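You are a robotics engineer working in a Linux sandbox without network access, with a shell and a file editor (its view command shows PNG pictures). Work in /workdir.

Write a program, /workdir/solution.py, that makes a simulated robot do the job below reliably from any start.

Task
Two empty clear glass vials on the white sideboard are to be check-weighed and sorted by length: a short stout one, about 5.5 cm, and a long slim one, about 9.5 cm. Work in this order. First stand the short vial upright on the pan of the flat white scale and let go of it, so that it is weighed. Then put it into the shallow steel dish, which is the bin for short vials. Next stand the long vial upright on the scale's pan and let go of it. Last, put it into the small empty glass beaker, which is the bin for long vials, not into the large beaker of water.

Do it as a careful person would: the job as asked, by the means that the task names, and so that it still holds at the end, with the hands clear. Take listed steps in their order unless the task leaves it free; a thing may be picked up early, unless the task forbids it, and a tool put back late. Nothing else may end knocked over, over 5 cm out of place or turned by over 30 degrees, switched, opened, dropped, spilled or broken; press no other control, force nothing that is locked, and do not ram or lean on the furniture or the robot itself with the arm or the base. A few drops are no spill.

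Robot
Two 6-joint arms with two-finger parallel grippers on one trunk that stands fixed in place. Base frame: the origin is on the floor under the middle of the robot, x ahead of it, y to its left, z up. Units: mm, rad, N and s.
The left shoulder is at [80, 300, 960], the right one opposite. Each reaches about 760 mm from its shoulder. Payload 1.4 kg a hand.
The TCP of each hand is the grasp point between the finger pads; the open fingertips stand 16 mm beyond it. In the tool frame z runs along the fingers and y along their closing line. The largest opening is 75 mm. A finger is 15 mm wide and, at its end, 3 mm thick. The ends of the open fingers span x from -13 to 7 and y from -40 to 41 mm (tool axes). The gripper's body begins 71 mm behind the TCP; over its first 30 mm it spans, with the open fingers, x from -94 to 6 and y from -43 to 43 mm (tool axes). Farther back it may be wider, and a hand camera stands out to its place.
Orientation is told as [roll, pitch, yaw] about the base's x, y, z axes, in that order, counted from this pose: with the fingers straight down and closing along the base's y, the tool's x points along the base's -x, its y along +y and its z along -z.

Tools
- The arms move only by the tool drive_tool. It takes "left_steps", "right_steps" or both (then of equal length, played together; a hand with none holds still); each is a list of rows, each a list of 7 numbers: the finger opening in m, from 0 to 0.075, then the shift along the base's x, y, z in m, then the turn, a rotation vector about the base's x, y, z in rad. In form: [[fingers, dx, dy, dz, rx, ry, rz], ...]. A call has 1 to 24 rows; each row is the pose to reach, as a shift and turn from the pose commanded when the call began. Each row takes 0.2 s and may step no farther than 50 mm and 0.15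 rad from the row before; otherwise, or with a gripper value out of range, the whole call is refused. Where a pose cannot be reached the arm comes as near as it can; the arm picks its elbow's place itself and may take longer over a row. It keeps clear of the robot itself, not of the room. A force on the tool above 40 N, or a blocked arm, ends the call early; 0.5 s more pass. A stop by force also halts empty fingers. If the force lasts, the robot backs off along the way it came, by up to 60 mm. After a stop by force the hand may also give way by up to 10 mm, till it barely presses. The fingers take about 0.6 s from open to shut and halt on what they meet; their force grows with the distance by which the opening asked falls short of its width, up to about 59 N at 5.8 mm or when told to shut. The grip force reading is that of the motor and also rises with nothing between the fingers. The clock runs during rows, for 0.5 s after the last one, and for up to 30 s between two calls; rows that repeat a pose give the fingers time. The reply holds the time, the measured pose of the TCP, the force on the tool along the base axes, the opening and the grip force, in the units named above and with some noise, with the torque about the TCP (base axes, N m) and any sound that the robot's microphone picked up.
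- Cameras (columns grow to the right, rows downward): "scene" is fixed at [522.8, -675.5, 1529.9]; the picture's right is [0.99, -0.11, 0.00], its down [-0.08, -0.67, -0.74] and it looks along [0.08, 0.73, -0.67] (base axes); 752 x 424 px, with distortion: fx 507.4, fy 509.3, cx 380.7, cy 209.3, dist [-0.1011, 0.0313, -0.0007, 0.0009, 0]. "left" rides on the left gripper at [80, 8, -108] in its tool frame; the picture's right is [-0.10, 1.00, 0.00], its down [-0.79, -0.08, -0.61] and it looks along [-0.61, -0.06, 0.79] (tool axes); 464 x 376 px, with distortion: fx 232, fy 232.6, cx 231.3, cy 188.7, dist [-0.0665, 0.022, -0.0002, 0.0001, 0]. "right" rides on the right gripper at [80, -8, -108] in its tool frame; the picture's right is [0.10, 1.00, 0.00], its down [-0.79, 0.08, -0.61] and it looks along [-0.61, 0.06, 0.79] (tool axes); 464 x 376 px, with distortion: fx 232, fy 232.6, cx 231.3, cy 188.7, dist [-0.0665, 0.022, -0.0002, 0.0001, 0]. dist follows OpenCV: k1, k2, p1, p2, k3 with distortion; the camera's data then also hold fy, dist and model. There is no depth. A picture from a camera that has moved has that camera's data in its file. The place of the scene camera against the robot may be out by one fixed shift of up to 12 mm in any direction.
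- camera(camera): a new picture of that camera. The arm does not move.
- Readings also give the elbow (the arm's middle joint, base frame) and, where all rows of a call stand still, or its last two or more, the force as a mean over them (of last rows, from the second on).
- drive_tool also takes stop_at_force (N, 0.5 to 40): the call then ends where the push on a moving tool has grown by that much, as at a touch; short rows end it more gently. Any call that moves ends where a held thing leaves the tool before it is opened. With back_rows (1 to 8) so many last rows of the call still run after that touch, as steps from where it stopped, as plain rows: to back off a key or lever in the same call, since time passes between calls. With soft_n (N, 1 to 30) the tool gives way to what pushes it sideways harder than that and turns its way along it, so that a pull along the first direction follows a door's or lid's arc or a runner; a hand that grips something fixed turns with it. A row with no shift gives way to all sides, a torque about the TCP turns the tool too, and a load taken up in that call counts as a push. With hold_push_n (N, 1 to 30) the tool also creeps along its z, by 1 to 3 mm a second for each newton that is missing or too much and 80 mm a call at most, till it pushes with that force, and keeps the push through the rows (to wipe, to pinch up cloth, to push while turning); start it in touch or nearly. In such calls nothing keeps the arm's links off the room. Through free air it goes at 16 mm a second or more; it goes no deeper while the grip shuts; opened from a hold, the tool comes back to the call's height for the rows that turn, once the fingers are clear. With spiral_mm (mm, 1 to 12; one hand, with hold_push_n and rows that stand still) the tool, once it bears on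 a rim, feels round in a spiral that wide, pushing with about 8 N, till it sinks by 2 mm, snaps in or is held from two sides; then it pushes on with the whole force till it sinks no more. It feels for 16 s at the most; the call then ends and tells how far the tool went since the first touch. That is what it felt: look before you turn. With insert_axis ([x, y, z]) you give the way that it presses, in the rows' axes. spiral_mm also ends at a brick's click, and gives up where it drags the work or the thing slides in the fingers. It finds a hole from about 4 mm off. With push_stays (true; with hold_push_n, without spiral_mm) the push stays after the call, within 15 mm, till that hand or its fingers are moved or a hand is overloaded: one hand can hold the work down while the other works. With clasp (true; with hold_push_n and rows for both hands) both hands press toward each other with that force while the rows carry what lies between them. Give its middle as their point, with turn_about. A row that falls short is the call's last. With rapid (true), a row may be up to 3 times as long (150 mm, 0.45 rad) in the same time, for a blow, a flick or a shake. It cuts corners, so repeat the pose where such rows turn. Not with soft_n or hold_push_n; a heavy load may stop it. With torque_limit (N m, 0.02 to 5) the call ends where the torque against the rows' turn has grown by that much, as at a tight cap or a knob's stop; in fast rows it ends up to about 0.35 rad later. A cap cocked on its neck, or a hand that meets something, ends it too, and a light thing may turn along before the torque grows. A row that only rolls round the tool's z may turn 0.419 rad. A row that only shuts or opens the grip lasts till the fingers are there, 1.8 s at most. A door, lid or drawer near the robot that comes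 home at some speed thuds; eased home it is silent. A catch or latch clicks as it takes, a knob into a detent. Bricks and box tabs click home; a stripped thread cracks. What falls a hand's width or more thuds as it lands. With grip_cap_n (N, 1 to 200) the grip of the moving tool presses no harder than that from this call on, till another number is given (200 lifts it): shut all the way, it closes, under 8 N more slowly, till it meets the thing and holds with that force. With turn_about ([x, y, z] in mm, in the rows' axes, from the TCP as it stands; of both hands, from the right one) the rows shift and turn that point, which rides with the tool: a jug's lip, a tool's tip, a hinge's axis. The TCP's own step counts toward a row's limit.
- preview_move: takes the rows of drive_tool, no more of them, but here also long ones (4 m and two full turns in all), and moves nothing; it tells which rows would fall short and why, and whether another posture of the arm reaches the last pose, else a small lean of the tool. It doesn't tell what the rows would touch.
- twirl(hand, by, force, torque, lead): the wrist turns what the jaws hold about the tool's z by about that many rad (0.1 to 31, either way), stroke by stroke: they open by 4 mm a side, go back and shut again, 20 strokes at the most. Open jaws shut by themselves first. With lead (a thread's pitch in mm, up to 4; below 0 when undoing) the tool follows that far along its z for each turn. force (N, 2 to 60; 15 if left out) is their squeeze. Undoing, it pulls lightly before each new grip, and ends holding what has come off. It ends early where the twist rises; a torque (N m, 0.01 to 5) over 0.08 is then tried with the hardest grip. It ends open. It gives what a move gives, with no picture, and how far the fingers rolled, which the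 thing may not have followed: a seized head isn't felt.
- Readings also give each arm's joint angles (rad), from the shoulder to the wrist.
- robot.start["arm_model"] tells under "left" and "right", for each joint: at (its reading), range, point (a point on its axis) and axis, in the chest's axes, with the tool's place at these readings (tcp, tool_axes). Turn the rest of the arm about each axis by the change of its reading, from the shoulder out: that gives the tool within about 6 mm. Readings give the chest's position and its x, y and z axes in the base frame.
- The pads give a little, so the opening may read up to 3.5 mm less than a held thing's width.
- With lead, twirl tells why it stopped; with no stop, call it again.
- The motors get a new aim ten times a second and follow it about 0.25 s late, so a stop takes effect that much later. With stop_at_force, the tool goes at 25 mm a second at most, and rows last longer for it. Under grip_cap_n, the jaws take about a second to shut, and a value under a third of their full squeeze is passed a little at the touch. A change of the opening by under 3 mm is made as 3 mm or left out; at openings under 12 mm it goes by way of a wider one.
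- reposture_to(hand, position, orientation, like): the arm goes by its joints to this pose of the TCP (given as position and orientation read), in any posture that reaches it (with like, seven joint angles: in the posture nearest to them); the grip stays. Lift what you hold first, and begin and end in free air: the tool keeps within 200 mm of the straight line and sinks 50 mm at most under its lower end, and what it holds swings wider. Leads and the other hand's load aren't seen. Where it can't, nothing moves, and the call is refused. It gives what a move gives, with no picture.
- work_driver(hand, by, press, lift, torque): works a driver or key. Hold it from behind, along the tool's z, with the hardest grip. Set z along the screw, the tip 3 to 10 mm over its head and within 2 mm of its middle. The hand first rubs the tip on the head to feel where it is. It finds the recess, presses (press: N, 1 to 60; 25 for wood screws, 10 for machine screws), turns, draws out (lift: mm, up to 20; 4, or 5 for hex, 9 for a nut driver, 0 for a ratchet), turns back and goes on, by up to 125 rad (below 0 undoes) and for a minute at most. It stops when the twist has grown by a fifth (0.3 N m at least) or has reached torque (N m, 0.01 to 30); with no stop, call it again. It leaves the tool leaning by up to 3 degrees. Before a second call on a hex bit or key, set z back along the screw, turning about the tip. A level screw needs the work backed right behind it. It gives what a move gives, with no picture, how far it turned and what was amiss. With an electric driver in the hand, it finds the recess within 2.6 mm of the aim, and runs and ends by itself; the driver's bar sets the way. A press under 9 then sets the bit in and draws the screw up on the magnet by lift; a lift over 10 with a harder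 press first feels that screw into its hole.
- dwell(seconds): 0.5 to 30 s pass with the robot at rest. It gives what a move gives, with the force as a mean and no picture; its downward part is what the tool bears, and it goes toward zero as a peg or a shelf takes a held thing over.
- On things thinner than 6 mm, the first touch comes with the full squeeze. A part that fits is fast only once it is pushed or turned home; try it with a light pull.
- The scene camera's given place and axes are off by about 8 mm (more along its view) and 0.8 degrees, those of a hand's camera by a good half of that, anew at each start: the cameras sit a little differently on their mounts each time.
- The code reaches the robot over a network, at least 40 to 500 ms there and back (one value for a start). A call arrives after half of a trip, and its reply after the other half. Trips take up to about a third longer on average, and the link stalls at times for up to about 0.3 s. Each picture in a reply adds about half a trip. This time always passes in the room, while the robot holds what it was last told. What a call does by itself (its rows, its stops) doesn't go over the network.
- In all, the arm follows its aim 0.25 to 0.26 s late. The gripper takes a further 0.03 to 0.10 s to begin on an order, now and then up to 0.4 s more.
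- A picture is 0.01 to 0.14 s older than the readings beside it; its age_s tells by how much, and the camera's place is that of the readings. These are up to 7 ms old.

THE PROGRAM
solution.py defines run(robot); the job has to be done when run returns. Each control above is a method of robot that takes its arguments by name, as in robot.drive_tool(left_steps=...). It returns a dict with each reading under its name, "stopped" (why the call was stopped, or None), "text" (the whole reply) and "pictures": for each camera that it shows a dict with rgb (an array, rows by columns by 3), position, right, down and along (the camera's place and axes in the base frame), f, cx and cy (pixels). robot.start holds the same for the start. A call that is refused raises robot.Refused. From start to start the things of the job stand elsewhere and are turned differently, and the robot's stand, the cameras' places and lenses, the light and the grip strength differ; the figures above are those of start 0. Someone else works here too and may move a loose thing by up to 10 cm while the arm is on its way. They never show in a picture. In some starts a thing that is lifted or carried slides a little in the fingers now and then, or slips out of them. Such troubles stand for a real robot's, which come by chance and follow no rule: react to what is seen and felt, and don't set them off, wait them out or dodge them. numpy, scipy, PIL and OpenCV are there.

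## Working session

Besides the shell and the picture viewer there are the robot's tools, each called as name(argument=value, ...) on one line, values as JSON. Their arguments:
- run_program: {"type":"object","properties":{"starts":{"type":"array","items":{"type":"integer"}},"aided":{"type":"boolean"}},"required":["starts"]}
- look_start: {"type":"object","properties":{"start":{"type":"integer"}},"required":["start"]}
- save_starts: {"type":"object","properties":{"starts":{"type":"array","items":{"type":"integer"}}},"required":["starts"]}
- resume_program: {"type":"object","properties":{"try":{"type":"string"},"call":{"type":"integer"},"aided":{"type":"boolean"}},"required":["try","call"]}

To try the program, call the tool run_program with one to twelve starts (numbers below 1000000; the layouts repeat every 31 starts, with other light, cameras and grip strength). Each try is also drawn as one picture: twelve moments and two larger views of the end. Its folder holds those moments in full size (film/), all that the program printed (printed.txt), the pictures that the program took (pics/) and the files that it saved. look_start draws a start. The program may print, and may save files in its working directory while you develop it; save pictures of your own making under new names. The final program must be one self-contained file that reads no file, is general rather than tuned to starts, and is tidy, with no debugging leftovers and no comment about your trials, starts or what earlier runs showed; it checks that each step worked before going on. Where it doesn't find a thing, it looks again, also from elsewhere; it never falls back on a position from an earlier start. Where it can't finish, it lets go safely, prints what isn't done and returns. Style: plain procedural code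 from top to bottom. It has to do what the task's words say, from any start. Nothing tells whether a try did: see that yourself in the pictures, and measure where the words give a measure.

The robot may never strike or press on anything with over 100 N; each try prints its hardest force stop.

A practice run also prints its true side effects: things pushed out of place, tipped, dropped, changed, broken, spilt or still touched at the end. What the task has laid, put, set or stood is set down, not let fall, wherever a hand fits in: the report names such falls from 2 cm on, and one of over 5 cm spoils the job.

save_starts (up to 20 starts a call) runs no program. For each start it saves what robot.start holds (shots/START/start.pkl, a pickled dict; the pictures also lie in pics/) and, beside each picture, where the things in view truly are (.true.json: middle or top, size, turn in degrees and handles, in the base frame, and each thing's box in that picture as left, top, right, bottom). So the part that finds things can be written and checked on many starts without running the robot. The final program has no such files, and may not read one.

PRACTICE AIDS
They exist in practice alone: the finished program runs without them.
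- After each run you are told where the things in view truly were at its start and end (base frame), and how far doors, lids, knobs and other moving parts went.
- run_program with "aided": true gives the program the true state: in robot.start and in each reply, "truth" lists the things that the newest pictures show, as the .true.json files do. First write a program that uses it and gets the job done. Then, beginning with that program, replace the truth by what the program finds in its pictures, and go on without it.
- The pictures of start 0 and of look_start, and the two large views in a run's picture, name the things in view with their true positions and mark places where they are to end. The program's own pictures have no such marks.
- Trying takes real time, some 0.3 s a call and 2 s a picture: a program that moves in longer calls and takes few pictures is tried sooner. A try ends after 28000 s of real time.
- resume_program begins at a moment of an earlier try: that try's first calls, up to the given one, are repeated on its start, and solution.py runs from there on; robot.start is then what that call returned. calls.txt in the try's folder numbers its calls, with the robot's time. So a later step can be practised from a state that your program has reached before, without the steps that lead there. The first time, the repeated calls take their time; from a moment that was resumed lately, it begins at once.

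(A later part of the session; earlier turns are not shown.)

run_program(starts=[6,1,11,18,26,30,19,4,7,8,9,10], aided=true)

```text
start 6: the program ran to its end; ended at 172 s after 133 calls; force stops 0; side effects: mixing beaker tipped; mixing beaker was pushed out of place; picture: runs/007_start6/film.png
truly, at the start (base frame, mm): short glass vial middle [581.0, 89.0, 827.0], turned -173.0 degrees; kitchen scale pan top [698.0, -20.0, 818.0], turned -90.0 degrees; return dish top [615.0, 258.0, 804.0], turned 103.0 degrees; slim glass vial middle [642.0, -174.0, 847.0], turned -120.0 degrees; small beaker middle [826.0, -237.0, 836.0], turned 172.0 degrees; steel dish middle [615.0, 258.0, 811.0], turned 103.0 degrees; cleaner start button middle [627.0, 450.0, 839.0], slid to -0.0 (shut 0.0, open 2.0); kitchen scale tare button middle [594.0, -75.0, 819.0], slid to -0.0 (shut 0.0, open 2.0); cleaner lid middle [696.0, 450.0, 918.0], turned to -0.0 degrees (shut 0.0, open 105.0); citrus stock bottle middle [730.0, -340.0, 862.0], turned -90.0 degrees; stock bottle cap middle [730.0, -340.0, 918.0], turned -90.0 degrees; ultrasonic cleaner middle [700.0, 450.0, 857.0], turned -90.0 degrees; amber stock bottle middle [730.0, -440.0, 862.0], turned -90.0 degrees; stock bottle cap middle [730.0, -440.0, 918.0], turned -90.0 degrees; kitchen scale middle [680.0, -20.0, 809.0], turned -90.0 degrees; large beaker middle [650.0, 640.0, 862.0], turned -90.0 degrees
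truly, at the end (base frame, mm): short glass vial middle [613.0, 254.0, 831.0], turned -100.0 degrees; kitchen scale pan top [698.0, -20.0, 818.0], turned -90.0 degrees; return dish top [615.0, 258.0, 804.0], turned 103.0 degrees; slim glass vial middle [765.0, -239.0, 814.0], turned -87.0 degrees; small beaker middle [780.0, -240.0, 827.0], turned 100.0 degrees; cleaner start button middle [627.0, 450.0, 839.0], slid to -0.0 (shut 0.0, open 2.0); steel dish middle [615.0, 258.0, 811.0], turned 103.0 degrees; cleaner lid middle [696.0, 450.0, 918.0], turned to -0.0 degrees (shut 0.0, open 105.0); stock bottle cap middle [730.0, -340.0, 918.0], turned -90.0 degrees; stock bottle cap middle [730.0, -440.0, 918.0], turned -90.0 degrees; ultrasonic cleaner middle [700.0, 450.0, 857.0], turned -90.0 degrees; citrus stock bottle middle [730.0, -340.0, 862.0], turned -90.0 degrees; amber stock bottle middle [730.0, -440.0, 862.0], turned -90.0 degrees; kitchen scale tare button middle [594.0, -75.0, 819.0], slid to -0.0 (shut 0.0, open 2.0); large beaker middle [650.0, 640.0, 862.0], turned -90.0 degrees
truly, parts that move: cleaner start button slides from 0 (shut) to 2 (open) mm: -0 at the start, -0 to -0 on the way, -0 at the end; kitchen scale tare button slides from 0 (shut) to 2 (open) mm: -0 at the start, -0 to -0 on the way, -0 at the end; cleaner lid turns from 0 (shut) to 105 (open) degrees: -0 at the start, -0 to -0 on the way, -0 at the end; top sideboard drawer slides from 0 (shut) to 308 (open) mm: 0 at the start, 0 to 0 on the way, 0 at the end

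start 1: the program ran to its end; ended at 180 s after 129 calls; force stops 0; side effects: none; picture: runs/007_start1/film.png
truly, at the start (base frame, mm): short glass vial middle [585.0, 95.0, 827.0], turned 41.0 degrees; kitchen scale pan top [698.0, -20.0, 818.0], turned -90.0 degrees; return dish top [656.0, 242.0, 804.0], turned 95.0 degrees; slim glass vial middle [578.0, -251.0, 847.0], turned 152.0 degrees; small beaker middle [823.0, -187.0, 836.0], turned 22.0 degrees; steel dish middle [656.0, 242.0, 811.0], turned 95.0 degrees; kitchen scale tare button middle [594.0, -75.0, 819.0], slid to -0.0 (shut 0.0, open 2.0); citrus stock bottle middle [730.0, -340.0, 862.0], turned -90.0 degrees; cleaner lid middle [696.0, 450.0, 918.0], turned to -0.0 degrees (shut 0.0, open 105.0); stock bottle cap middle [730.0, -340.0, 918.0], turned -90.0 degrees; ultrasonic cleaner middle [700.0, 450.0, 857.0], turned -90.0 degrees; amber stock bottle middle [730.0, -440.0, 862.0], turned -90.0 degrees; stock bottle cap middle [730.0, -440.0, 918.0], turned -90.0 degrees; kitchen scale middle [680.0, -20.0, 809.0], turned -90.0 degrees; large beaker middle [650.0, 640.0, 862.0], turned -90.0 degrees; top sideboard drawer middle [662.0, 50.0, 630.0], slid to 0.0 (shut 0.0, open 308.0)
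truly, at the end (base frame, mm): short glass vial middle [661.0, 241.0, 831.0], turned 49.0 degrees; kitchen scale pan top [698.0, -20.0, 818.0], turned -90.0 degrees; return dish top [656.0, 242.0, 804.0], turned 94.0 degrees; slim glass vial middle [826.0, -178.0, 850.0], turned -168.0 degrees; small beaker middle [819.0, -183.0, 836.0], turned 24.0 degrees; cleaner start button middle [627.0, 450.0, 839.0], slid to -0.0 (shut 0.0, open 2.0); cleaner lid middle [696.0, 450.0, 918.0], turned to -0.0 degrees (shut 0.0, open 105.0); stock bottle cap middle [730.0, -340.0, 918.0], turned -90.0 degrees; steel dish middle [656.0, 242.0, 811.0], turned 94.0 degrees; stock bottle cap middle [730.0, -440.0, 918.0], turned -90.0 degrees; ultrasonic cleaner middle [700.0, 450.0, 857.0], turned -90.0 degrees; citrus stock bottle middle [730.0, -340.0, 862.0], turned -90.0 degrees; amber stock bottle middle [730.0, -440.0, 862.0], turned -90.0 degrees; kitchen scale tare button middle [594.0, -75.0, 819.0], slid to -0.0 (shut 0.0, open 2.0); large beaker middle [650.0, 640.0, 862.0], turned -90.0 degrees
truly, parts that move: kitchen scale tare button slides from 0 (shut) to 2 (open) mm: -0 at the start, -0 to -0 on the way, -0 at the end; cleaner lid turns from 0 (shut) to 105 (open) degrees: -0 at the start, -0 to -0 on the way, -0 at the end; top sideboard drawer slides from 0 (shut) to 308 (open) mm: 0 at the start, 0 to 0 on the way, 0 at the end; cleaner start button slides from 0 (shut) to 2 (open) mm: -0 at the start, -0 to -0 on the way, -0 at the end; middle sideboard drawer slides from 0 (shut) to 308 (open) mm: 0 at the start, 0 to 0 on the way, 0 at the end

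start 11: the program ran to its end; ended at 224 s after 139 calls; force stops 0; side effects: mixing beaker tipped; mixing beaker was pushed out of place; picture: runs/007_start11/film.png
truly, at the start (base frame, mm): short glass vial middle [480.0, 183.0, 827.0], turned 9.0 degrees; kitchen scale pan top [648.0, -20.0, 818.0], turned -90.0 degrees; return dish top [637.0, 145.0, 804.0], turned -176.0 degrees; slim glass vial middle [490.0, -127.0, 847.0], turned -160.0 degrees; small beaker middle [785.0, -292.0, 836.0], turned -55.0 degrees; kitchen scale tare button middle [544.0, -75.0, 819.0], slid to -0.0 (shut 0.0, open 2.0); citrus stock bottle middle [680.0, -340.0, 862.0], turned -90.0 degrees; stock bottle cap middle [680.0, -340.0, 918.0], turned -90.0 degrees; cleaner lid middle [646.0, 450.0, 918.0], turned to -0.0 degrees (shut 0.0, open 105.0); steel dish middle [637.0, 145.0, 811.0], turned -176.0 degrees; ultrasonic cleaner middle [650.0, 450.0, 857.0], turned -90.0 degrees; amber stock bottle middle [680.0, -440.0, 862.0], turned -90.0 degrees; stock bottle cap middle [680.0, -440.0, 918.0], turned -90.0 degrees; kitchen scale middle [630.0, -20.0, 809.0], turned -90.0 degrees; large beaker middle [600.0, 640.0, 862.0], turned -90.0 degrees; top sideboard drawer middle [612.0, 50.0, 630.0], slid to 0.0 (shut 0.0, open 308.0)
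truly, at the end (base frame, mm): short glass vial middle [637.0, 141.0, 831.0], turned -36.0 degrees; kitchen scale pan top [648.0, -20.0, 818.0], turned -90.0 degrees; return dish top [637.0, 145.0, 804.0], turned -176.0 degrees; slim glass vial middle [734.0, -269.0, 815.0], turned 64.0 degrees; small beaker middle [745.0, -280.0, 827.0], turned -121.0 degrees; cleaner start button middle [577.0, 450.0, 839.0], slid to -0.0 (shut 0.0, open 2.0); cleaner lid middle [646.0, 450.0, 918.0], turned to -0.0 degrees (shut 0.0, open 105.0); stock bottle cap middle [680.0, -340.0, 918.0], turned -90.0 degrees; stock bottle cap middle [680.0, -440.0, 918.0], turned -90.0 degrees; ultrasonic cleaner middle [650.0, 450.0, 857.0], turned -90.0 degrees; citrus stock bottle middle [680.0, -340.0, 862.0], turned -90.0 degrees; amber stock bottle middle [680.0, -440.0, 862.0], turned -90.0 degrees; kitchen scale tare button middle [544.0, -75.0, 819.0], slid to -0.0 (shut 0.0, open 2.0); large beaker middle [600.0, 640.0, 862.0], turned -90.0 degrees; steel dish middle [637.0, 145.0, 811.0], turned -176.0 degrees
truly, parts that move: kitchen scale tare button slides from 0 (shut) to 2 (open) mm: -0 at the start, -0 to -0 on the way, -0 at the end; cleaner lid turns from 0 (shut) to 105 (open) degrees: -0 at the start, -0 to -0 on the way, -0 at the end; top sideboard drawer slides from 0 (shut) to 308 (open) mm: 0 at the start, 0 to 0 on the way, 0 at the end; cleaner start button slides from 0 (shut) to 2 (open) mm: -0 at the start, -0 to -0 on the way, -0 at the end

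start 18: the program ran to its end; ended at 184 s after 121 calls; force stops 0; side effects: none; picture: runs/007_start18/film.png
truly, at the start (base frame, mm): short glass vial middle [607.0, 2.0, 827.0], turned -32.0 degrees; kitchen scale pan top [698.0, -120.0, 818.0], turned -90.0 degrees; return dish top [689.0, 146.0, 804.0], turned -73.0 degrees; slim glass vial middle [667.0, -294.0, 847.0], turned 12.0 degrees; small beaker middle [804.0, -334.0, 836.0], turned 101.0 degrees; cleaner start button middle [627.0, 350.0, 839.0], slid to -0.0 (shut 0.0, open 2.0); cleaner lid middle [696.0, 350.0, 918.0], turned to -0.0 degrees (shut 0.0, open 105.0); ultrasonic cleaner middle [700.0, 350.0, 857.0], turned -90.0 degrees; steel dish middle [689.0, 146.0, 811.0], turned -73.0 degrees; kitchen scale middle [680.0, -120.0, 809.0], turned -90.0 degrees; large beaker middle [650.0, 540.0, 862.0], turned -90.0 degrees; citrus stock bottle middle [730.0, -440.0, 862.0], turned -90.0 degrees; stock bottle cap middle [730.0, -440.0, 918.0], turned -90.0 degrees; amber stock bottle middle [730.0, -540.0, 862.0], turned -90.0 degrees; stock bottle cap middle [730.0, -540.0, 918.0], turned -90.0 degrees; top sideboard drawer middle [662.0, -50.0, 630.0], slid to 0.0 (shut 0.0, open 308.0)
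truly, at the end (base frame, mm): short glass vial middle [692.0, 143.0, 831.0], turned -45.0 degrees; kitchen scale pan top [698.0, -120.0, 818.0], turned -90.0 degrees; return dish top [689.0, 146.0, 804.0], turned -73.0 degrees; slim glass vial middle [791.0, -327.0, 850.0], turned 2.0 degrees; small beaker middle [786.0, -331.0, 836.0], turned 106.0 degrees; cleaner start button middle [627.0, 350.0, 839.0], slid to -0.0 (shut 0.0, open 2.0); cleaner lid middle [696.0, 350.0, 918.0], turned to -0.0 degrees (shut 0.0, open 105.0); kitchen scale tare button middle [594.0, -175.0, 819.0], slid to -0.0 (shut 0.0, open 2.0); ultrasonic cleaner middle [700.0, 350.0, 857.0], turned -90.0 degrees; large beaker middle [650.0, 540.0, 862.0], turned -90.0 degrees; stock bottle cap middle [730.0, -440.0, 918.0], turned -90.0 degrees; citrus stock bottle middle [730.0, -440.0, 862.0], turned -90.0 degrees; stock bottle cap middle [730.0, -540.0, 918.0], turned -90.0 degrees; amber stock bottle middle [730.0, -540.0, 862.0], turned -90.0 degrees; steel dish middle [689.0, 146.0, 811.0], turned -73.0 degrees; kitchen scale middle [680.0, -120.0, 809.0], turned -90.0 degrees
truly, parts that move: cleaner start button slides from 0 (shut) to 2 (open) mm: -0 at the start, -0 to -0 on the way, -0 at the end; cleaner lid turns from 0 (shut) to 105 (open) degrees: -0 at the start, -0 to -0 on the way, -0 at the end; top sideboard drawer slides from 0 (shut) to 308 (open) mm: 0 at the start, 0 to 0 on the way, 0 at the end; kitchen scale tare button slides from 0 (shut) to 2 (open) mm: -0 at the start, -0 to -0 on the way, -0 at the end

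start 26: the program ran to its end; ended at 220 s after 147 calls; force stops 0; side effects: none; picture: runs/007_start26/film.png
truly, at the start (base frame, mm): short glass vial middle [535.0, 40.0, 827.0], turned 59.0 degrees; kitchen scale pan top [698.0, -70.0, 818.0], turned -90.0 degrees; return dish top [706.0, 138.0, 804.0], turned 99.0 degrees; slim glass vial middle [546.0, -61.0, 847.0], turned 86.0 degrees; small beaker middle [626.0, -288.0, 836.0], turned 110.0 degrees; kitchen scale tare button middle [594.0, -125.0, 819.0], slid to -0.0 (shut 0.0, open 2.0); cleaner lid middle [696.0, 400.0, 918.0], turned to -0.0 degrees (shut 0.0, open 105.0); ultrasonic cleaner middle [700.0, 400.0, 857.0], turned -90.0 degrees; stock bottle cap middle [730.0, -390.0, 918.0], turned -90.0 degrees; citrus stock bottle middle [730.0, -390.0, 862.0], turned -90.0 degrees; steel dish middle [706.0, 138.0, 811.0], turned 99.0 degrees; kitchen scale middle [680.0, -70.0, 809.0], turned -90.0 degrees; stock bottle cap middle [730.0, -490.0, 918.0], turned -90.0 degrees; amber stock bottle middle [730.0, -490.0, 862.0], turned -90.0 degrees; large beaker middle [650.0, 590.0, 862.0], turned -90.0 degrees
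truly, at the end (base frame, mm): short glass vial middle [691.0, 128.0, 831.0], turned 163.0 degrees; kitchen scale pan top [698.0, -70.0, 818.0], turned -90.0 degrees; return dish top [706.0, 138.0, 804.0], turned 99.0 degrees; slim glass vial middle [618.0, -280.0, 850.0], turned 64.0 degrees; small beaker middle [622.0, -282.0, 836.0], turned 112.0 degrees; cleaner start button middle [627.0, 400.0, 839.0], slid to -0.0 (shut 0.0, open 2.0); cleaner lid middle [696.0, 400.0, 918.0], turned to -0.0 degrees (shut 0.0, open 105.0); stock bottle cap middle [730.0, -390.0, 918.0], turned -90.0 degrees; ultrasonic cleaner middle [700.0, 400.0, 857.0], turned -90.0 degrees; kitchen scale tare button middle [594.0, -125.0, 819.0], slid to -0.0 (shut 0.0, open 2.0); stock bottle cap middle [730.0, -490.0, 918.0], turned -90.0 degrees; citrus stock bottle middle [730.0, -390.0, 862.0], turned -90.0 degrees; large beaker middle [650.0, 590.0, 862.0], turned -90.0 degrees; amber stock bottle middle [730.0, -490.0, 862.0], turned -90.0 degrees; steel dish middle [706.0, 138.0, 811.0], turned 99.0 degrees
truly, parts that move: kitchen scale tare button slides from 0 (shut) to 2 (open) mm: -0 at the start, -0 to -0 on the way, -0 at the end; cleaner lid turns from 0 (shut) to 105 (open) degrees: -0 at the start, -0 to -0 on the way, -0 at the end; cleaner start button slides from 0 (shut) to 2 (open) mm: -0 at the start, -0 to -0 on the way, -0 at the end; top sideboard drawer slides from 0 (shut) to 308 (open) mm: 0 at the start, 0 to 0 on the way, 0 at the end; middle sideboard drawer slides from 0 (shut) to 308 (open) mm: 0 at the start, 0 to 0 on the way, 0 at the end

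start 30: the program ran to its end; ended at 156 s after 122 calls; force stops 0; side effects: none; picture: runs/007_start30/film.png
truly, at the start (base frame, mm): short glass vial middle [511.0, 51.0, 827.0], turned 16.0 degrees; kitchen scale pan top [648.0, -120.0, 818.0], turned -90.0 degrees; return dish top [712.0, 72.0, 804.0], turned 13.0 degrees; slim glass vial middle [535.0, -229.0, 847.0], turned 85.0 degrees; small beaker middle [727.0, -267.0, 836.0], turned -168.0 degrees; cleaner start button middle [577.0, 350.0, 839.0], slid to -0.0 (shut 0.0, open 2.0); kitchen scale tare button middle [544.0, -175.0, 819.0], slid to -0.0 (shut 0.0, open 2.0); cleaner lid middle [646.0, 350.0, 918.0], turned to -0.0 degrees (shut 0.0, open 105.0); ultrasonic cleaner middle [650.0, 350.0, 857.0], turned -90.0 degrees; kitchen scale middle [630.0, -120.0, 809.0], turned -90.0 degrees; large beaker middle [600.0, 540.0, 862.0], turned -90.0 degrees; citrus stock bottle middle [680.0, -440.0, 862.0], turned -90.0 degrees; stock bottle cap middle [680.0, -440.0, 918.0], turned -90.0 degrees; amber stock bottle middle [680.0, -540.0, 862.0], turned -90.0 degrees; stock bottle cap middle [680.0, -540.0, 918.0], turned -90.0 degrees; steel dish middle [712.0, 72.0, 811.0], turned 13.0 degrees
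truly, at the end (base frame, mm): short glass vial middle [692.0, 81.0, 831.0], turned 22.0 degrees; kitchen scale pan top [648.0, -120.0, 818.0], turned -90.0 degrees; return dish top [712.0, 72.0, 804.0], turned 12.0 degrees; slim glass vial middle [724.0, -268.0, 850.0], turned 94.0 degrees; small beaker middle [724.0, -266.0, 836.0], turned -166.0 degrees; cleaner start button middle [577.0, 350.0, 839.0], slid to -0.0 (shut 0.0, open 2.0); cleaner lid middle [646.0, 350.0, 918.0], turned to -0.0 degrees (shut 0.0, open 105.0); ultrasonic cleaner middle [650.0, 350.0, 857.0], turned -90.0 degrees; stock bottle cap middle [680.0, -440.0, 918.0], turned -90.0 degrees; kitchen scale tare button middle [544.0, -175.0, 819.0], slid to -0.0 (shut 0.0, open 2.0); citrus stock bottle middle [680.0, -440.0, 862.0], turned -90.0 degrees; stock bottle cap middle [680.0, -540.0, 918.0], turned -90.0 degrees; amber stock bottle middle [680.0, -540.0, 862.0], turned -90.0 degrees; kitchen scale middle [630.0, -120.0, 809.0], turned -90.0 degrees
truly, parts that move: cleaner start button slides from 0 (shut) to 2 (open) mm: -0 at the start, -0 to -0 on the way, -0 at the end; kitchen scale tare button slides from 0 (shut) to 2 (open) mm: -0 at the start, -0 to -0 on the way, -0 at the end; cleaner lid turns from 0 (shut) to 105 (open) degrees: -0 at the start, -0 to -0 on the way, -0 at the end; top sideboard drawer slides from 0 (shut) to 308 (open) mm: 0 at the start, 0 to 0 on the way, 0 at the end

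start 19: the program ran to its end; ended at 159 s after 130 calls; force stops 0; side effects: none; picture: runs/007_start19/film.png
truly, at the start (base frame, mm): short glass vial middle [512.0, 72.0, 827.0], turned -78.0 degrees; kitchen scale pan top [648.0, -70.0, 818.0], turned -90.0 degrees; return dish top [635.0, 186.0, 804.0], turned -22.0 degrees; slim glass vial middle [536.0, -214.0, 847.0], turned 120.0 degrees; small beaker middle [825.0, -262.0, 836.0], turned 109.0 degrees; kitchen scale tare button middle [544.0, -125.0, 819.0], slid to -0.0 (shut 0.0, open 2.0); cleaner lid middle [646.0, 400.0, 918.0], turned to -0.0 degrees (shut 0.0, open 105.0); steel dish middle [635.0, 186.0, 811.0], turned -22.0 degrees; ultrasonic cleaner middle [650.0, 400.0, 857.0], turned -90.0 degrees; citrus stock bottle middle [680.0, -390.0, 862.0], turned -90.0 degrees; stock bottle cap middle [680.0, -390.0, 918.0], turned -90.0 degrees; kitchen scale middle [630.0, -70.0, 809.0], turned -90.0 degrees; amber stock bottle middle [680.0, -490.0, 862.0], turned -90.0 degrees; stock bottle cap middle [680.0, -490.0, 918.0], turned -90.0 degrees; large beaker middle [600.0, 590.0, 862.0], turned -90.0 degrees; ultrasonic cleaner cord middle [830.0, 267.0, 824.0]
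truly, at the end (base frame, mm): short glass vial middle [621.0, 185.0, 831.0], turned -20.0 degrees; kitchen scale pan top [648.0, -70.0, 818.0], turned -90.0 degrees; return dish top [635.0, 186.0, 804.0], turned -22.0 degrees; slim glass vial middle [816.0, -261.0, 851.0], turned 93.0 degrees; small beaker middle [823.0, -262.0, 836.0], turned 108.0 degrees; cleaner start button middle [577.0, 400.0, 839.0], slid to -0.0 (shut 0.0, open 2.0); cleaner lid middle [646.0, 400.0, 918.0], turned to -0.0 degrees (shut 0.0, open 105.0); stock bottle cap middle [680.0, -390.0, 918.0], turned -90.0 degrees; ultrasonic cleaner middle [650.0, 400.0, 857.0], turned -90.0 degrees; stock bottle cap middle [680.0, -490.0, 918.0], turned -90.0 degrees; citrus stock bottle middle [680.0, -390.0, 862.0], turned -90.0 degrees; kitchen scale tare button middle [544.0, -125.0, 819.0], slid to -0.0 (shut 0.0, open 2.0); large beaker middle [600.0, 590.0, 862.0], turned -90.0 degrees; amber stock bottle middle [680.0, -490.0, 862.0], turned -90.0 degrees; steel dish middle [635.0, 186.0, 811.0], turned -22.0 degrees; kitchen scale middle [630.0, -70.0, 809.0], turned -90.0 degrees
truly, parts that move: kitchen scale tare button slides from 0 (shut) to 2 (open) mm: -0 at the start, -0 to -0 on the way, -0 at the end; cleaner lid turns from 0 (shut) to 105 (open) degrees: -0 at the start, -0 to -0 on the way, -0 at the end; top sideboard drawer slides from 0 (shut) to 308 (open) mm: 0 at the start, 0 to 0 on the way, 0 at the end; cleaner start button slides from 0 (shut) to 2 (open) mm: -0 at the start, -0 to -0 on the way, -0 at the end

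start 4: the program ran to its end; ended at 174 s after 125 calls; force stops 0; side effects: none; picture: runs/007_start4/film.png
truly, at the start (base frame, mm): short glass vial middle [508.0, 91.0, 827.0], turned -124.0 degrees; kitchen scale pan top [648.0, -70.0, 818.0], turned -90.0 degrees; return dish top [606.0, 211.0, 804.0], turned -174.0 degrees; slim glass vial middle [521.0, -179.0, 847.0], turned -76.0 degrees; small beaker middle [580.0, -338.0, 836.0], turned -61.0 degrees; kitchen scale tare button middle [544.0, -125.0, 819.0], slid to -0.0 (shut 0.0, open 2.0); steel dish middle [606.0, 211.0, 811.0], turned -174.0 degrees; cleaner lid middle [646.0, 400.0, 918.0], turned to -0.0 degrees (shut 0.0, open 105.0); ultrasonic cleaner middle [650.0, 400.0, 857.0], turned -90.0 degrees; citrus stock bottle middle [680.0, -390.0, 862.0], turned -90.0 degrees; stock bottle cap middle [680.0, -390.0, 918.0], turned -90.0 degrees; kitchen scale middle [630.0, -70.0, 809.0], turned -90.0 degrees; amber stock bottle middle [680.0, -490.0, 862.0], turned -90.0 degrees; stock bottle cap middle [680.0, -490.0, 918.0], turned -90.0 degrees; large beaker middle [600.0, 590.0, 862.0], turned -90.0 degrees; ultrasonic cleaner cord middle [830.0, 267.0, 824.0]
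truly, at the end (base frame, mm): short glass vial middle [616.0, 206.0, 831.0], turned -98.0 degrees; kitchen scale pan top [648.0, -70.0, 818.0], turned -90.0 degrees; return dish top [606.0, 211.0, 804.0], turned -174.0 degrees; slim glass vial middle [581.0, -337.0, 850.0], turned -95.0 degrees; small beaker middle [580.0, -338.0, 836.0], turned -60.0 degrees; cleaner start button middle [577.0, 400.0, 839.0], slid to -0.0 (shut 0.0, open 2.0); cleaner lid middle [646.0, 400.0, 918.0], turned to -0.0 degrees (shut 0.0, open 105.0); stock bottle cap middle [680.0, -390.0, 918.0], turned -90.0 degrees; ultrasonic cleaner middle [650.0, 400.0, 857.0], turned -90.0 degrees; stock bottle cap middle [680.0, -490.0, 918.0], turned -90.0 degrees; citrus stock bottle middle [680.0, -390.0, 862.0], turned -90.0 degrees; steel dish middle [606.0, 211.0, 811.0], turned -174.0 degrees; kitchen scale tare button middle [544.0, -125.0, 819.0], slid to -0.0 (shut 0.0, open 2.0); large beaker middle [600.0, 590.0, 862.0], turned -90.0 degrees; amber stock bottle middle [680.0, -490.0, 862.0], turned -90.0 degrees; kitchen scale middle [630.0, -70.0, 809.0], turned -90.0 degrees
truly, parts that move: kitchen scale tare button slides from 0 (shut) to 2 (open) mm: -0 at the start, -0 to -0 on the way, -0 at the end; cleaner lid turns from 0 (shut) to 105 (open) degrees: -0 at the start, -0 to -0 on the way, -0 at the end; top sideboard drawer slides from 0 (shut) to 308 (open) mm: 0 at the start, 0 to 0 on the way, 0 at the end; cleaner start button slides from 0 (shut) to 2 (open) mm: -0 at the start, -0 to -0 on the way, -0 at the end

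start 7: the program ran to its end; ended at 162 s after 126 calls; force stops 0; side effects: none; picture: runs/007_start7/film.png
truly, at the start (base frame, mm): short glass vial middle [624.0, 8.0, 827.0], turned 21.0 degrees; kitchen scale pan top [648.0, -120.0, 818.0], turned -90.0 degrees; return dish top [572.0, 134.0, 804.0], turned 131.0 degrees; slim glass vial middle [494.0, -107.0, 847.0], turned -25.0 degrees; small beaker middle [789.0, -335.0, 836.0], turned -108.0 degrees; cleaner start button middle [577.0, 350.0, 839.0], slid to -0.0 (shut 0.0, open 2.0); kitchen scale tare button middle [544.0, -175.0, 819.0], slid to -0.0 (shut 0.0, open 2.0); steel dish middle [572.0, 134.0, 811.0], turned 131.0 degrees; cleaner lid middle [646.0, 350.0, 918.0], turned to -0.0 degrees (shut 0.0, open 105.0); ultrasonic cleaner middle [650.0, 350.0, 857.0], turned -90.0 degrees; kitchen scale middle [630.0, -120.0, 809.0], turned -90.0 degrees; stock bottle cap middle [680.0, -440.0, 918.0], turned -90.0 degrees; citrus stock bottle middle [680.0, -440.0, 862.0], turned -90.0 degrees; large beaker middle [600.0, 540.0, 862.0], turned -90.0 degrees; stock bottle cap middle [680.0, -540.0, 918.0], turned -90.0 degrees; amber stock bottle middle [680.0, -540.0, 862.0], turned -90.0 degrees
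truly, at the end (base frame, mm): short glass vial middle [573.0, 130.0, 831.0], turned 41.0 degrees; kitchen scale pan top [648.0, -120.0, 818.0], turned -90.0 degrees; return dish top [569.0, 133.0, 804.0], turned 131.0 degrees; slim glass vial middle [780.0, -328.0, 850.0], turned -33.0 degrees; small beaker middle [775.0, -337.0, 836.0], turned -99.0 degrees; cleaner start button middle [577.0, 350.0, 839.0], slid to -0.0 (shut 0.0, open 2.0); cleaner lid middle [646.0, 350.0, 918.0], turned to -0.0 degrees (shut 0.0, open 105.0); kitchen scale tare button middle [544.0, -175.0, 819.0], slid to -0.0 (shut 0.0, open 2.0); ultrasonic cleaner middle [650.0, 350.0, 857.0], turned -90.0 degrees; stock bottle cap middle [680.0, -440.0, 918.0], turned -90.0 degrees; large beaker middle [600.0, 540.0, 862.0], turned -90.0 degrees; citrus stock bottle middle [680.0, -440.0, 862.0], turned -90.0 degrees; stock bottle cap middle [680.0, -540.0, 918.0], turned -90.0 degrees; steel dish middle [569.0, 133.0, 811.0], turned 131.0 degrees; amber stock bottle middle [680.0, -540.0, 862.0], turned -90.0 degrees; kitchen scale middle [630.0, -120.0, 809.0], turned -90.0 degrees
truly, parts that move: cleaner start button slides from 0 (shut) to 2 (open) mm: -0 at the start, -0 to -0 on the way, -0 at the end; kitchen scale tare button slides from 0 (shut) to 2 (open) mm: -0 at the start, -0 to -0 on the way, -0 at the end; cleaner lid turns from 0 (shut) to 105 (open) degrees: -0 at the start, -0 to -0 on the way, -0 at the end; top sideboard drawer slides from 0 (shut) to 308 (open) mm: 0 at the start, 0 to 0 on the way, 0 at the end; middle sideboard drawer slides from 0 (shut) to 308 (open) mm: 0 at the start, 0 to 0 on the way, 0 at the end

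start 8: the program ran to its end; ended at 186 s after 130 calls; force stops 0; side effects: none; picture: runs/007_start8/film.png
truly, at the start (base frame, mm): short glass vial middle [628.0, 48.0, 827.0], turned -97.0 degrees; kitchen scale pan top [648.0, -70.0, 818.0], turned -90.0 degrees; return dish top [637.0, 162.0, 804.0], turned -87.0 degrees; slim glass vial middle [496.0, -268.0, 847.0], turned 94.0 degrees; small beaker middle [737.0, -216.0, 836.0], turned 103.0 degrees; kitchen scale tare button middle [544.0, -125.0, 819.0], slid to -0.0 (shut 0.0, open 2.0); cleaner lid middle [646.0, 400.0, 918.0], turned to -0.0 degrees (shut 0.0, open 105.0); ultrasonic cleaner middle [650.0, 400.0, 857.0], turned -90.0 degrees; steel dish middle [637.0, 162.0, 811.0], turned -87.0 degrees; citrus stock bottle middle [680.0, -390.0, 862.0], turned -90.0 degrees; stock bottle cap middle [680.0, -390.0, 918.0], turned -90.0 degrees; kitchen scale middle [630.0, -70.0, 809.0], turned -90.0 degrees; amber stock bottle middle [680.0, -490.0, 862.0], turned -90.0 degrees; stock bottle cap middle [680.0, -490.0, 918.0], turned -90.0 degrees; large beaker middle [600.0, 590.0, 862.0], turned -90.0 degrees; ultrasonic cleaner cord middle [830.0, 267.0, 824.0]
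truly, at the end (base frame, mm): short glass vial middle [642.0, 179.0, 831.0], turned -105.0 degrees; kitchen scale pan top [648.0, -70.0, 818.0], turned -90.0 degrees; return dish top [621.0, 163.0, 804.0], turned -89.0 degrees; slim glass vial middle [720.0, -209.0, 850.0], turned 94.0 degrees; small beaker middle [720.0, -214.0, 836.0], turned 99.0 degrees; cleaner start button middle [577.0, 400.0, 839.0], slid to -0.0 (shut 0.0, open 2.0); cleaner lid middle [646.0, 400.0, 918.0], turned to -0.0 degrees (shut 0.0, open 105.0); ultrasonic cleaner middle [650.0, 400.0, 857.0], turned -90.0 degrees; stock bottle cap middle [680.0, -390.0, 918.0], turned -90.0 degrees; stock bottle cap middle [680.0, -490.0, 918.0], turned -90.0 degrees; citrus stock bottle middle [680.0, -390.0, 862.0], turned -90.0 degrees; kitchen scale tare button middle [544.0, -125.0, 819.0], slid to -0.0 (shut 0.0, open 2.0); large beaker middle [600.0, 590.0, 862.0], turned -90.0 degrees; amber stock bottle middle [680.0, -490.0, 862.0], turned -90.0 degrees; steel dish middle [621.0, 163.0, 811.0], turned -89.0 degrees; kitchen scale middle [630.0, -70.0, 809.0], turned -90.0 degrees
truly, parts that move: kitchen scale tare button slides from 0 (shut) to 2 (open) mm: -0 at the start, -0 to -0 on the way, -0 at the end; cleaner lid turns from 0 (shut) to 105 (open) degrees: -0 at the start, -0 to -0 on the way, -0 at the end; top sideboard drawer slides from 0 (shut) to 308 (open) mm: 0 at the start, 0 to 0 on the way, 0 at the end; cleaner start button slides from 0 (shut) to 2 (open) mm: -0 at the start, -0 to -0 on the way, -0 at the end; middle sideboard drawer slides from 0 (shut) to 308 (open) mm: 0 at the start, 0 to 0 on the way, 0 at the end

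start 9: the program ran to its end; ended at 143 s after 109 calls; force stops 0; side effects: none; picture: runs/007_start9/film.png
truly, at the start (base frame, mm): short glass vial middle [553.0, 66.0, 827.0], turned -105.0 degrees; kitchen scale pan top [648.0, -70.0, 818.0], turned -90.0 degrees; return dish top [538.0, 209.0, 804.0], turned 163.0 degrees; slim glass vial middle [585.0, -313.0, 847.0], turned -99.0 degrees; small beaker middle [801.0, -235.0, 836.0], turned 44.0 degrees; steel dish middle [538.0, 209.0, 811.0], turned 163.0 degrees; kitchen scale tare button middle [544.0, -125.0, 819.0], slid to -0.0 (shut 0.0, open 2.0); cleaner lid middle [646.0, 400.0, 918.0], turned to -0.0 degrees (shut 0.0, open 105.0); ultrasonic cleaner middle [650.0, 400.0, 857.0], turned -90.0 degrees; citrus stock bottle middle [680.0, -390.0, 862.0], turned -90.0 degrees; stock bottle cap middle [680.0, -390.0, 918.0], turned -90.0 degrees; kitchen scale middle [630.0, -70.0, 809.0], turned -90.0 degrees; amber stock bottle middle [680.0, -490.0, 862.0], turned -90.0 degrees; stock bottle cap middle [680.0, -490.0, 918.0], turned -90.0 degrees; large beaker middle [600.0, 590.0, 862.0], turned -90.0 degrees; ultrasonic cleaner cord middle [830.0, 267.0, 824.0]
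truly, at the end (base frame, mm): short glass vial middle [534.0, 205.0, 814.0], turned -101.0 degrees; kitchen scale pan top [648.0, -70.0, 818.0], turned -90.0 degrees; return dish top [538.0, 209.0, 804.0], turned 163.0 degrees; slim glass vial middle [650.0, -62.0, 865.0], turned -76.0 degrees; small beaker middle [801.0, -235.0, 836.0], turned 44.0 degrees; cleaner start button middle [577.0, 400.0, 839.0], slid to -0.0 (shut 0.0, open 2.0); cleaner lid middle [646.0, 400.0, 918.0], turned to -0.0 degrees (shut 0.0, open 105.0); steel dish middle [538.0, 209.0, 811.0], turned 163.0 degrees; ultrasonic cleaner middle [650.0, 400.0, 857.0], turned -90.0 degrees; stock bottle cap middle [680.0, -390.0, 918.0], turned -90.0 degrees; stock bottle cap middle [680.0, -490.0, 918.0], turned -90.0 degrees; citrus stock bottle middle [680.0, -390.0, 862.0], turned -90.0 degrees; large beaker middle [600.0, 590.0, 862.0], turned -90.0 degrees; kitchen scale tare button middle [544.0, -125.0, 819.0], slid to -0.0 (shut 0.0, open 2.0); amber stock bottle middle [680.0, -490.0, 862.0], turned -90.0 degrees; kitchen scale middle [630.0, -70.0, 809.0], turned -90.0 degrees
truly, parts that move: kitchen scale tare button slides from 0 (shut) to 2 (open) mm: -0 at the start, -0 to -0 on the way, -0 at the end; cleaner lid turns from 0 (shut) to 105 (open) degrees: -0 at the start, -0 to -0 on the way, -0 at the end; cleaner start button slides from 0 (shut) to 2 (open) mm: -0 at the start, -0 to -0 on the way, -0 at the end; top sideboard drawer slides from 0 (shut) to 308 (open) mm: 0 at the start, 0 to 0 on the way, 0 at the end
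failed long vial beaker

start 10: the program ran to its end; ended at 190 s after 127 calls; force stops 0; side effects: none; picture: runs/007_start10/film.png
truly, at the start (base frame, mm): short glass vial middle [607.0, 83.0, 827.0], turned 119.0 degrees; kitchen scale pan top [648.0, -70.0, 818.0], turned -90.0 degrees; return dish top [624.0, 188.0, 804.0], turned -5.0 degrees; slim glass vial middle [549.0, -190.0, 847.0], turned 121.0 degrees; small beaker middle [653.0, -295.0, 836.0], turned 89.0 degrees; kitchen scale tare button middle [544.0, -125.0, 819.0], slid to -0.0 (shut 0.0, open 2.0); steel dish middle [624.0, 188.0, 811.0], turned -5.0 degrees; cleaner lid middle [646.0, 400.0, 918.0], turned to -0.0 degrees (shut 0.0, open 105.0); ultrasonic cleaner middle [650.0, 400.0, 857.0], turned -90.0 degrees; citrus stock bottle middle [680.0, -390.0, 862.0], turned -90.0 degrees; stock bottle cap middle [680.0, -390.0, 918.0], turned -90.0 degrees; kitchen scale middle [630.0, -70.0, 809.0], turned -90.0 degrees; amber stock bottle middle [680.0, -490.0, 862.0], turned -90.0 degrees; stock bottle cap middle [680.0, -490.0, 918.0], turned -90.0 degrees; large beaker middle [600.0, 590.0, 862.0], turned -90.0 degrees; ultrasonic cleaner cord middle [830.0, 267.0, 824.0]
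truly, at the end (base frame, mm): short glass vial middle [625.0, 187.0, 831.0], turned 134.0 degrees; kitchen scale pan top [648.0, -70.0, 818.0], turned -90.0 degrees; return dish top [624.0, 188.0, 804.0], turned -5.0 degrees; slim glass vial middle [650.0, -290.0, 850.0], turned 93.0 degrees; small beaker middle [652.0, -294.0, 836.0], turned 91.0 degrees; cleaner start button middle [577.0, 400.0, 839.0], slid to -0.0 (shut 0.0, open 2.0); cleaner lid middle [646.0, 400.0, 918.0], turned to -0.0 degrees (shut 0.0, open 105.0); stock bottle cap middle [680.0, -390.0, 918.0], turned -90.0 degrees; ultrasonic cleaner middle [650.0, 400.0, 857.0], turned -90.0 degrees; stock bottle cap middle [680.0, -490.0, 918.0], turned -90.0 degrees; citrus stock bottle middle [680.0, -390.0, 862.0], turned -90.0 degrees; kitchen scale tare button middle [544.0, -125.0, 819.0], slid to -0.0 (shut 0.0, open 2.0); amber stock bottle middle [680.0, -490.0, 862.0], turned -90.0 degrees; steel dish middle [624.0, 188.0, 811.0], turned -5.0 degrees; kitchen scale middle [630.0, -70.0, 809.0], turned -90.0 degrees
truly, parts that move: kitchen scale tare button slides from 0 (shut) to 2 (open) mm: -0 at the start, -0 to -0 on the way, -0 at the end; cleaner lid turns from 0 (shut) to 105 (open) degrees: -0 at the start, -0 to -0 on the way, -0 at the end; cleaner start button slides from 0 (shut) to 2 (open) mm: -0 at the start, -0 to -0 on the way, -0 at the end; top sideboard drawer slides from 0 (shut) to 308 (open) mm: 0 at the start, 0 to 0 on the way, 0 at the end; middle sideboard drawer slides from 0 (shut) to 308 (open) mm: 0 at the start, 0 to 0 on the way, 0 at the end
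```

```bash
cd /workdir; cat > dev/slides.py <<'E'
import pickle,sys,re,numpy as np
for d in sys.argv[1:]:
    out=[];c0=None
    for e in pickle.load(open(d+'/log.pkl','rb'))['log']:
        if e['name']=='note':
            t=e['text']
            if 'MOVED' in t: out.append(t)
            m=re.match(r'(\w+) (\w+) vial foot (\S+) tilt (\S+) yaw (\S+) in tool \[(.*)\] w (\S+)',t)
            if m:
                c=np.array(m[6].split(),float)
                if m[1]=='shut': c0=c; out.append('|%s w%s'%(m[2][0],m[7]))
                elif m[1] in('lifted','binlook','above','observed','half','down'):
                    if np.linalg.norm(c-c0)>4: out.append('%s d=%s t%s w%s'%(m[1],np.round(c-c0).astype(int),m[4],m[7]))
                    c0=c
                    if m[1]=='down': out.append('dn(%s,t%s)'%(m[3][:-2],m[4]))
                elif m[1]=='back': out.append('bk(t%s)'%m[4])
        elif e['out'].get('stopped'): out.append('STOP '+str(e['out']['stopped']))
    print(d[5:],' '.join(out))
E
python3 dev/slides.py runs/007_*
```

```text
007_start1 |s w20.7 dn(818,t1) bk(t0) |s w28.6 binlook d=[-3 -3  0] t16 w28.6 dn(804,t4) bk(t0) |l w17.1 above d=[ 3 -3  1] t1 w17.1 dn(818,t1) bk(t0) |l w17.4 above d=[ 2  3 -2] t15 w17.4 dn(810,t16) bk(t0)
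007_start10 |s w20.8 dn(818,t1) bk(t0) |s w28.6 dn(804,t1) bk(t0) |l w17.2 dn(818,t1) bk(t0) |l w17.2 dn(810,t1) bk(t0)
007_start11 |s w28.9 above d=[-2  6 -3] t1 w28.9 dn(818,t2) bk(t0) |s w20.8 dn(804,t1) bk(t0) |l w17.0 dn(818,t1) bk(t0) |l w17.3 binlook d=[-6  4 -1] t19 w17.3 above d=[ 6 -2 -2] t9 w17.3 dn(816,t10) bk(t46)
007_start18 |s w20.8 dn(818,t2) bk(t0) |s w28.3 binlook d=[-6 -5 -1] t20 w28.3 dn(804,t9) bk(t0) |l w17.3 dn(818,t1) bk(t0) |l w17.4 above d=[-3  1 -2] t8 w17.4 dn(806,t8) bk(t0)
007_start19 STOP stopped in row 2 (right hand): the held thing left the tool; the commanded pose is now the measured one |s w20.5 dn(818,t1) bk(t0) STOP stopped in row 1 (left hand): the held thing left the tool; the commanded pose is now the measured one |s w19.4 binlook d=[-5 -2 -1] t12 w19.4 dn(804,t1) bk(t0) |l w17.3 dn(818,t1) bk(t0) |l w17.4 dn(809,t16) bk(t16)
007_start26 |s w27.6 above d=[1 3 6] t4 w27.6 dn(818,t3) bk(t0) |s w8.6 MOVED short vial [664. -45.] [643. -48.] |s w20.5 binlook d=[ 2 -1 -4] t22 w20.5 above d=[ 1 -2 -5] t5 w20.5 dn(804,t5) bk(t0) |l w22.9 above d=[3 6 1] t0 w22.9 dn(818,t1) bk(t0) |l w22.8 binlook d=[-4  2 -1] t13 w22.8 above d=[ 4  3 -2] t1 w22.8 dn(813,t1) bk(t0)
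007_start30 |s w20.8 above d=[ 0 -2 -3] t0 w20.8 dn(818,t0) bk(t0) |s w28.5 dn(804,t4) bk(t0) |l w17.4 dn(818,t1) bk(t0) |l w17.4 dn(803,t4) bk(t0)
007_start4 |s w20.8 dn(818,t2) bk(t0) |s w20.2 binlook d=[2 3 2] t20 w20.2 dn(804,t4) bk(t0) |l w17.3 dn(818,t1) bk(t0) |l w17.3 dn(807,t2) bk(t0)
007_start6 |s w27.9 dn(818,t1) bk(t0) |s w20.6 binlook d=[-4 -3 -3] t15 w20.6 dn(804,t2) bk(t0) |l w24.1 dn(818,t1) bk(t0) |l w24.1 dn(803,t17) bk(t88)
007_start7 |s w20.7 dn(818,t1) bk(t0) |s w20.7 binlook d=[ 0 -9 -4] t8 w20.7 above d=[2 4 3] t0 w20.7 dn(804,t1) bk(t0) |l w24.0 above d=[0 5 0] t0 w24.0 dn(818,t1) bk(t0) |l w23.1 binlook d=[-6  6 -2] t21 w23.1 above d=[11  3  0] t3 w23.1 dn(829,t6) bk(t0)
007_start8 |s w28.5 dn(818,t1) bk(t0) |s w20.8 binlook d=[-4 -6  0] t9 w20.8 above d=[-4  2  5] t1 w20.8 dn(804,t0) bk(t0) MOVED dish [637. 162.] [624. 161.] |l w17.4 above d=[ 0 -7  2] t1 w17.4 dn(818,t0) bk(t0) |l w17.1 binlook d=[-4  2 -1] t11 w17.1 above d=[5 1 0] t5 w17.1 dn(811,t4) bk(t0)
007_start9 |s w28.7 dn(818,t1) bk(t0) |s w20.9 binlook d=[11 -3 11] t12 w20.6 dn(804,t28) bk(t90) |l w17.4 dn(818,t1) bk(t0) |l w17.4 STOP stopped in row 4 (right hand): the held thing left the tool; the commanded pose is now the measured one binlook d=[ 10 123  73] t0 w0.0
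```

```bash
cd /workdir; cat > dev/trace.py <<'E'
# usage: trace.py rundir from to  : per-call trace with truth of vials, beaker, dish
import pickle,sys,numpy as np
sys.path.insert(0,'/workdir/dev')
from scipy.spatial.transform import Rotation
d=sys.argv[1]; a=int(sys.argv[2]); b=int(sys.argv[3]); names=sys.argv[4].split(',')
N={'s':'short glass vial','l':'slim glass vial','b':'small beaker','d':'steel dish'}
k=0
for e in pickle.load(open(d+'/log.pkl','rb'))['log']:
    if e['name']=='note':
        if a<=k<=b and len(sys.argv)>5: print('     ',e['text'][:110])
        continue
    k+=1
    if not(a<=k<=b): continue
    o=e['out']
    if e['name']=='camera': print(k,'cam',e['kw']['camera']); continue
    h=[x for x in('left','right') if x+'_steps' in e['kw']]; h=h[0] if h else 'right'
    R=Rotation.from_euler('xyz',o[h+'_orientation']).as_matrix()@np.diag([-1,1,-1])
    tt={t['name']:t for t in o.get('truth',[])}
    print(k,e['stack'][-3].split(':')[0] if len(e['stack'])>2 else '',h[0],'n%d'%len(e['kw'].get(h+'_steps',[])),'t%.0f'%o['time_s'],np.round(o[h+'_position']).astype(int),'pit%.0f'%np.degrees(np.arccos(-R[2,2])),'yaw%.0f'%np.degrees(np.arctan2(R[1,1],R[0,1])-np.pi/2),'w%.1f'%o[h+'_grip_width'],*['%s%s t%d'%(n,[int(x) for x in tt[N[n]]['centre']],tt[N[n]]['tilt']) for n in names if N[n] in tt],(o.get('stopped') or '')[:50])
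E
python3 dev/trace.py runs/007_start6 108 124 l,b; echo; python3 dev/trace.py runs/007_start11 116 130 l,b; echo;  python3 dev/trace.py runs/007_start19 18 30 s; python3 dev/trace.py runs/007_start19 48 64 s; echo; python3 dev/trace.py runs/007_start9 96 103 l
```

```text
108 settle r n2 t138 [ 795 -241  947] pit75 yaw4 w24.1 l[802, -242, 924] t16 b[826, -237, 836] t0 
109 settle r n2 t139 [ 794 -240  946] pit75 yaw5 w24.1 l[802, -241, 924] t16 b[826, -237, 836] t0 
110 settle r n2 t140 [ 795 -240  952] pit75 yaw5 w24.1 l[802, -241, 928] t16 b[826, -237, 836] t0 
111 cam right
112 travel l n14 t144 [668 -79 951] pit73 yaw-46 w51.5 l[802, -241, 929] t16 b[826, -237, 836] t0 
113 cam left
114 transfer r n5 t146 [ 804 -239  917] pit76 yaw5 w24.1 l[811, -240, 894] t16 b[826, -237, 836] t0 
115 cam right
116 transfer r n5 t147 [ 816 -238  894] pit77 yaw5 w24.1 l[827, -239, 874] t18 b[829, -237, 836] t0 
117 settle r n2 t148 [ 813 -239  870] pit75 yaw5 w24.1 l[819, -240, 852] t16 b[825, -238, 837] t2 
118 settle r n2 t150 [ 812 -238  885] pit75 yaw5 w24.1 l[819, -240, 862] t15 b[823, -238, 836] t0 
119 settle r n2 t151 [ 820 -237  909] pit79 yaw5 w24.1 l[827, -239, 851] t16 b[827, -237, 836] t0 
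120 settle r n2 t152 [ 816 -238  872] pit76 yaw5 w24.1 l[826, -239, 851] t16 b[829, -237, 836] t0 
121 cam right
122 transfer r n2 t153 [ 814 -238  873] pit76 yaw4 w34.0 l[831, -233, 852] t5 b[827, -238, 837] t3 
123 transfer r n1 t154 [ 814 -238  873] pit76 yaw4 w34.0 l[833, -233, 852] t3 b[827, -238, 837] t3 
124 transfer r n6 t156 [ 756 -244  911] pit76 yaw5 w34.2 l[765, -239, 814] t88 b[780, -240, 827] t88 

116 settle r n2 t185 [ 763 -282  936] pit76 yaw-30 w17.3 l[767, -284, 912] t9 b[782, -291, 836] t0 
117 cam right
118 travel l n18 t190 [664 -69 950] pit73 yaw-65 w51.6 l[767, -283, 912] t9 b[782, -291, 836] t0 
119 cam left
120 transfer r n3 t192 [ 767 -282  907] pit76 yaw-30 w17.3 l[770, -283, 884] t8 b[782, -291, 836] t0 
121 cam right
122 transfer r n4 t194 [ 774 -283  887] pit78 yaw-30 w17.3 l[779, -281, 864] t10 b[787, -289, 836] t0 
123 settle r n2 t195 [ 775 -283  887] pit77 yaw-30 w17.3 l[780, -281, 864] t10 b[788, -289, 836] t0 
124 settle r n2 t197 [ 775 -283  887] pit78 yaw-30 w17.3 l[780, -281, 864] t10 b[788, -289, 836] t0 
125 settle r n2 t198 [ 775 -283  886] pit78 yaw-30 w17.3 l[780, -282, 864] t10 b[788, -289, 836] t0 
126 settle r n2 t199 [ 775 -283  887] pit78 yaw-30 w17.3 l[780, -282, 864] t10 b[788, -289, 836] t0 
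127 cam right
128 transfer r n2 t201 [ 776 -284  887] pit78 yaw-30 w27.3 l[797, -291, 851] t13 b[789, -288, 836] t0 
129 transfer r n1 t202 [ 776 -284  888] pit78 yaw-30 w34.0 l[792, -287, 851] t5 b[790, -287, 836] t0 
130 transfer r n6 t204 [ 721 -260  893] pit75 yaw-30 w34.3 l[737, -264, 843] t46 b[753, -275, 843] t46 

18 cam right
19 transfer r n3 t26 [510  69 854] pit43 yaw37 w20.5 s[502, 68, 842] t1 
20 cam right
21 travel r n15 t30 [628 -72 878] pit43 yaw20 w20.5 s[619, -71, 869] t0 
22 cam right
23 travel l n14 t34 [552  11 958] pit58 yaw-55 w2.2 s[619, -71, 869] t0 
24 cam left
25 lower r n3 t35 [629 -71 860] pit43 yaw20 w20.5 s[621, -70, 850] t1 
26 lower r n2 t36 [629 -72 855] pit43 yaw19 w20.5 s[620, -71, 846] t0 
27 lower r n2 t37 [632 -69 855] pit45 yaw20 w20.5 s[624, -69, 846] t1 
28 lower r n2 t38 [633 -70 855] pit45 yaw20 w20.5 s[625, -69, 846] t1 
29 cam right
30 transfer r n2 t39 [630 -71 852] pit44 yaw20 w30.5 s[625, -69, 845] t0 
48 cam left
49 travel l n17 t63 [542 148 909] pit43 yaw-32 w19.4 s[528, 155, 907] t12 
50 cam left
51 travel l n7 t65 [634 182 859] pit55 yaw-23 w19.4 s[618, 185, 854] t1 
52 cam left
53 lower l n3 t66 [633 183 840] pit55 yaw-23 w19.4 s[618, 186, 836] t1 
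54 lower l n2 t67 [633 182 837] pit55 yaw-23 w19.4 s[618, 186, 832] t1 
55 lower l n2 t68 [636 182 836] pit56 yaw-23 w19.4 s[620, 185, 832] t1 
56 lower l n2 t69 [636 181 836] pit56 yaw-23 w19.4 s[620, 185, 832] t1 
57 cam left
58 transfer l n2 t70 [634 182 832] pit55 yaw-23 w29.5 s[621, 185, 831] t0 
59 transfer l n1 t72 [634 182 832] pit55 yaw-23 w52.6 s[621, 185, 831] t0 
60 transfer l n5 t73 [582 202 852] pit55 yaw-23 w52.6 s[621, 185, 831] t0 
61 cam left
62 travel l n9 t76 [ 394  354 1019] pit25 yaw10 w52.6 s[621, 185, 831] t0 
63 travel r n8 t78 [ 496 -216  942] pit29 yaw7 w74.5 s[621, 185, 831] t0 
64 cam right

96 transfer r n3 t125 [650 -68 894] pit62 yaw21 w17.4 l[648, -63, 865] t2 
97 cam right
98 transfer r n3 t127 [646 -68 906] pit61 yaw21 w17.4 l[643, -64, 876] t2 
99 cam right
100 travel r n11 t129 [648 -84 946] pit59 yaw22 w0.0 l[650, -60, 865] t2 stopped in row 4 (right hand): the held thing left
101 travel r n7 t131 [ 665 -197  948] pit47 yaw25 w0.0 l[650, -62, 865] t0 
102 cam right
103 travel r n10 t134 [ 396 -361 1021] pit19 yaw-11 w0.0 l[650, -62, 865] t0 
```

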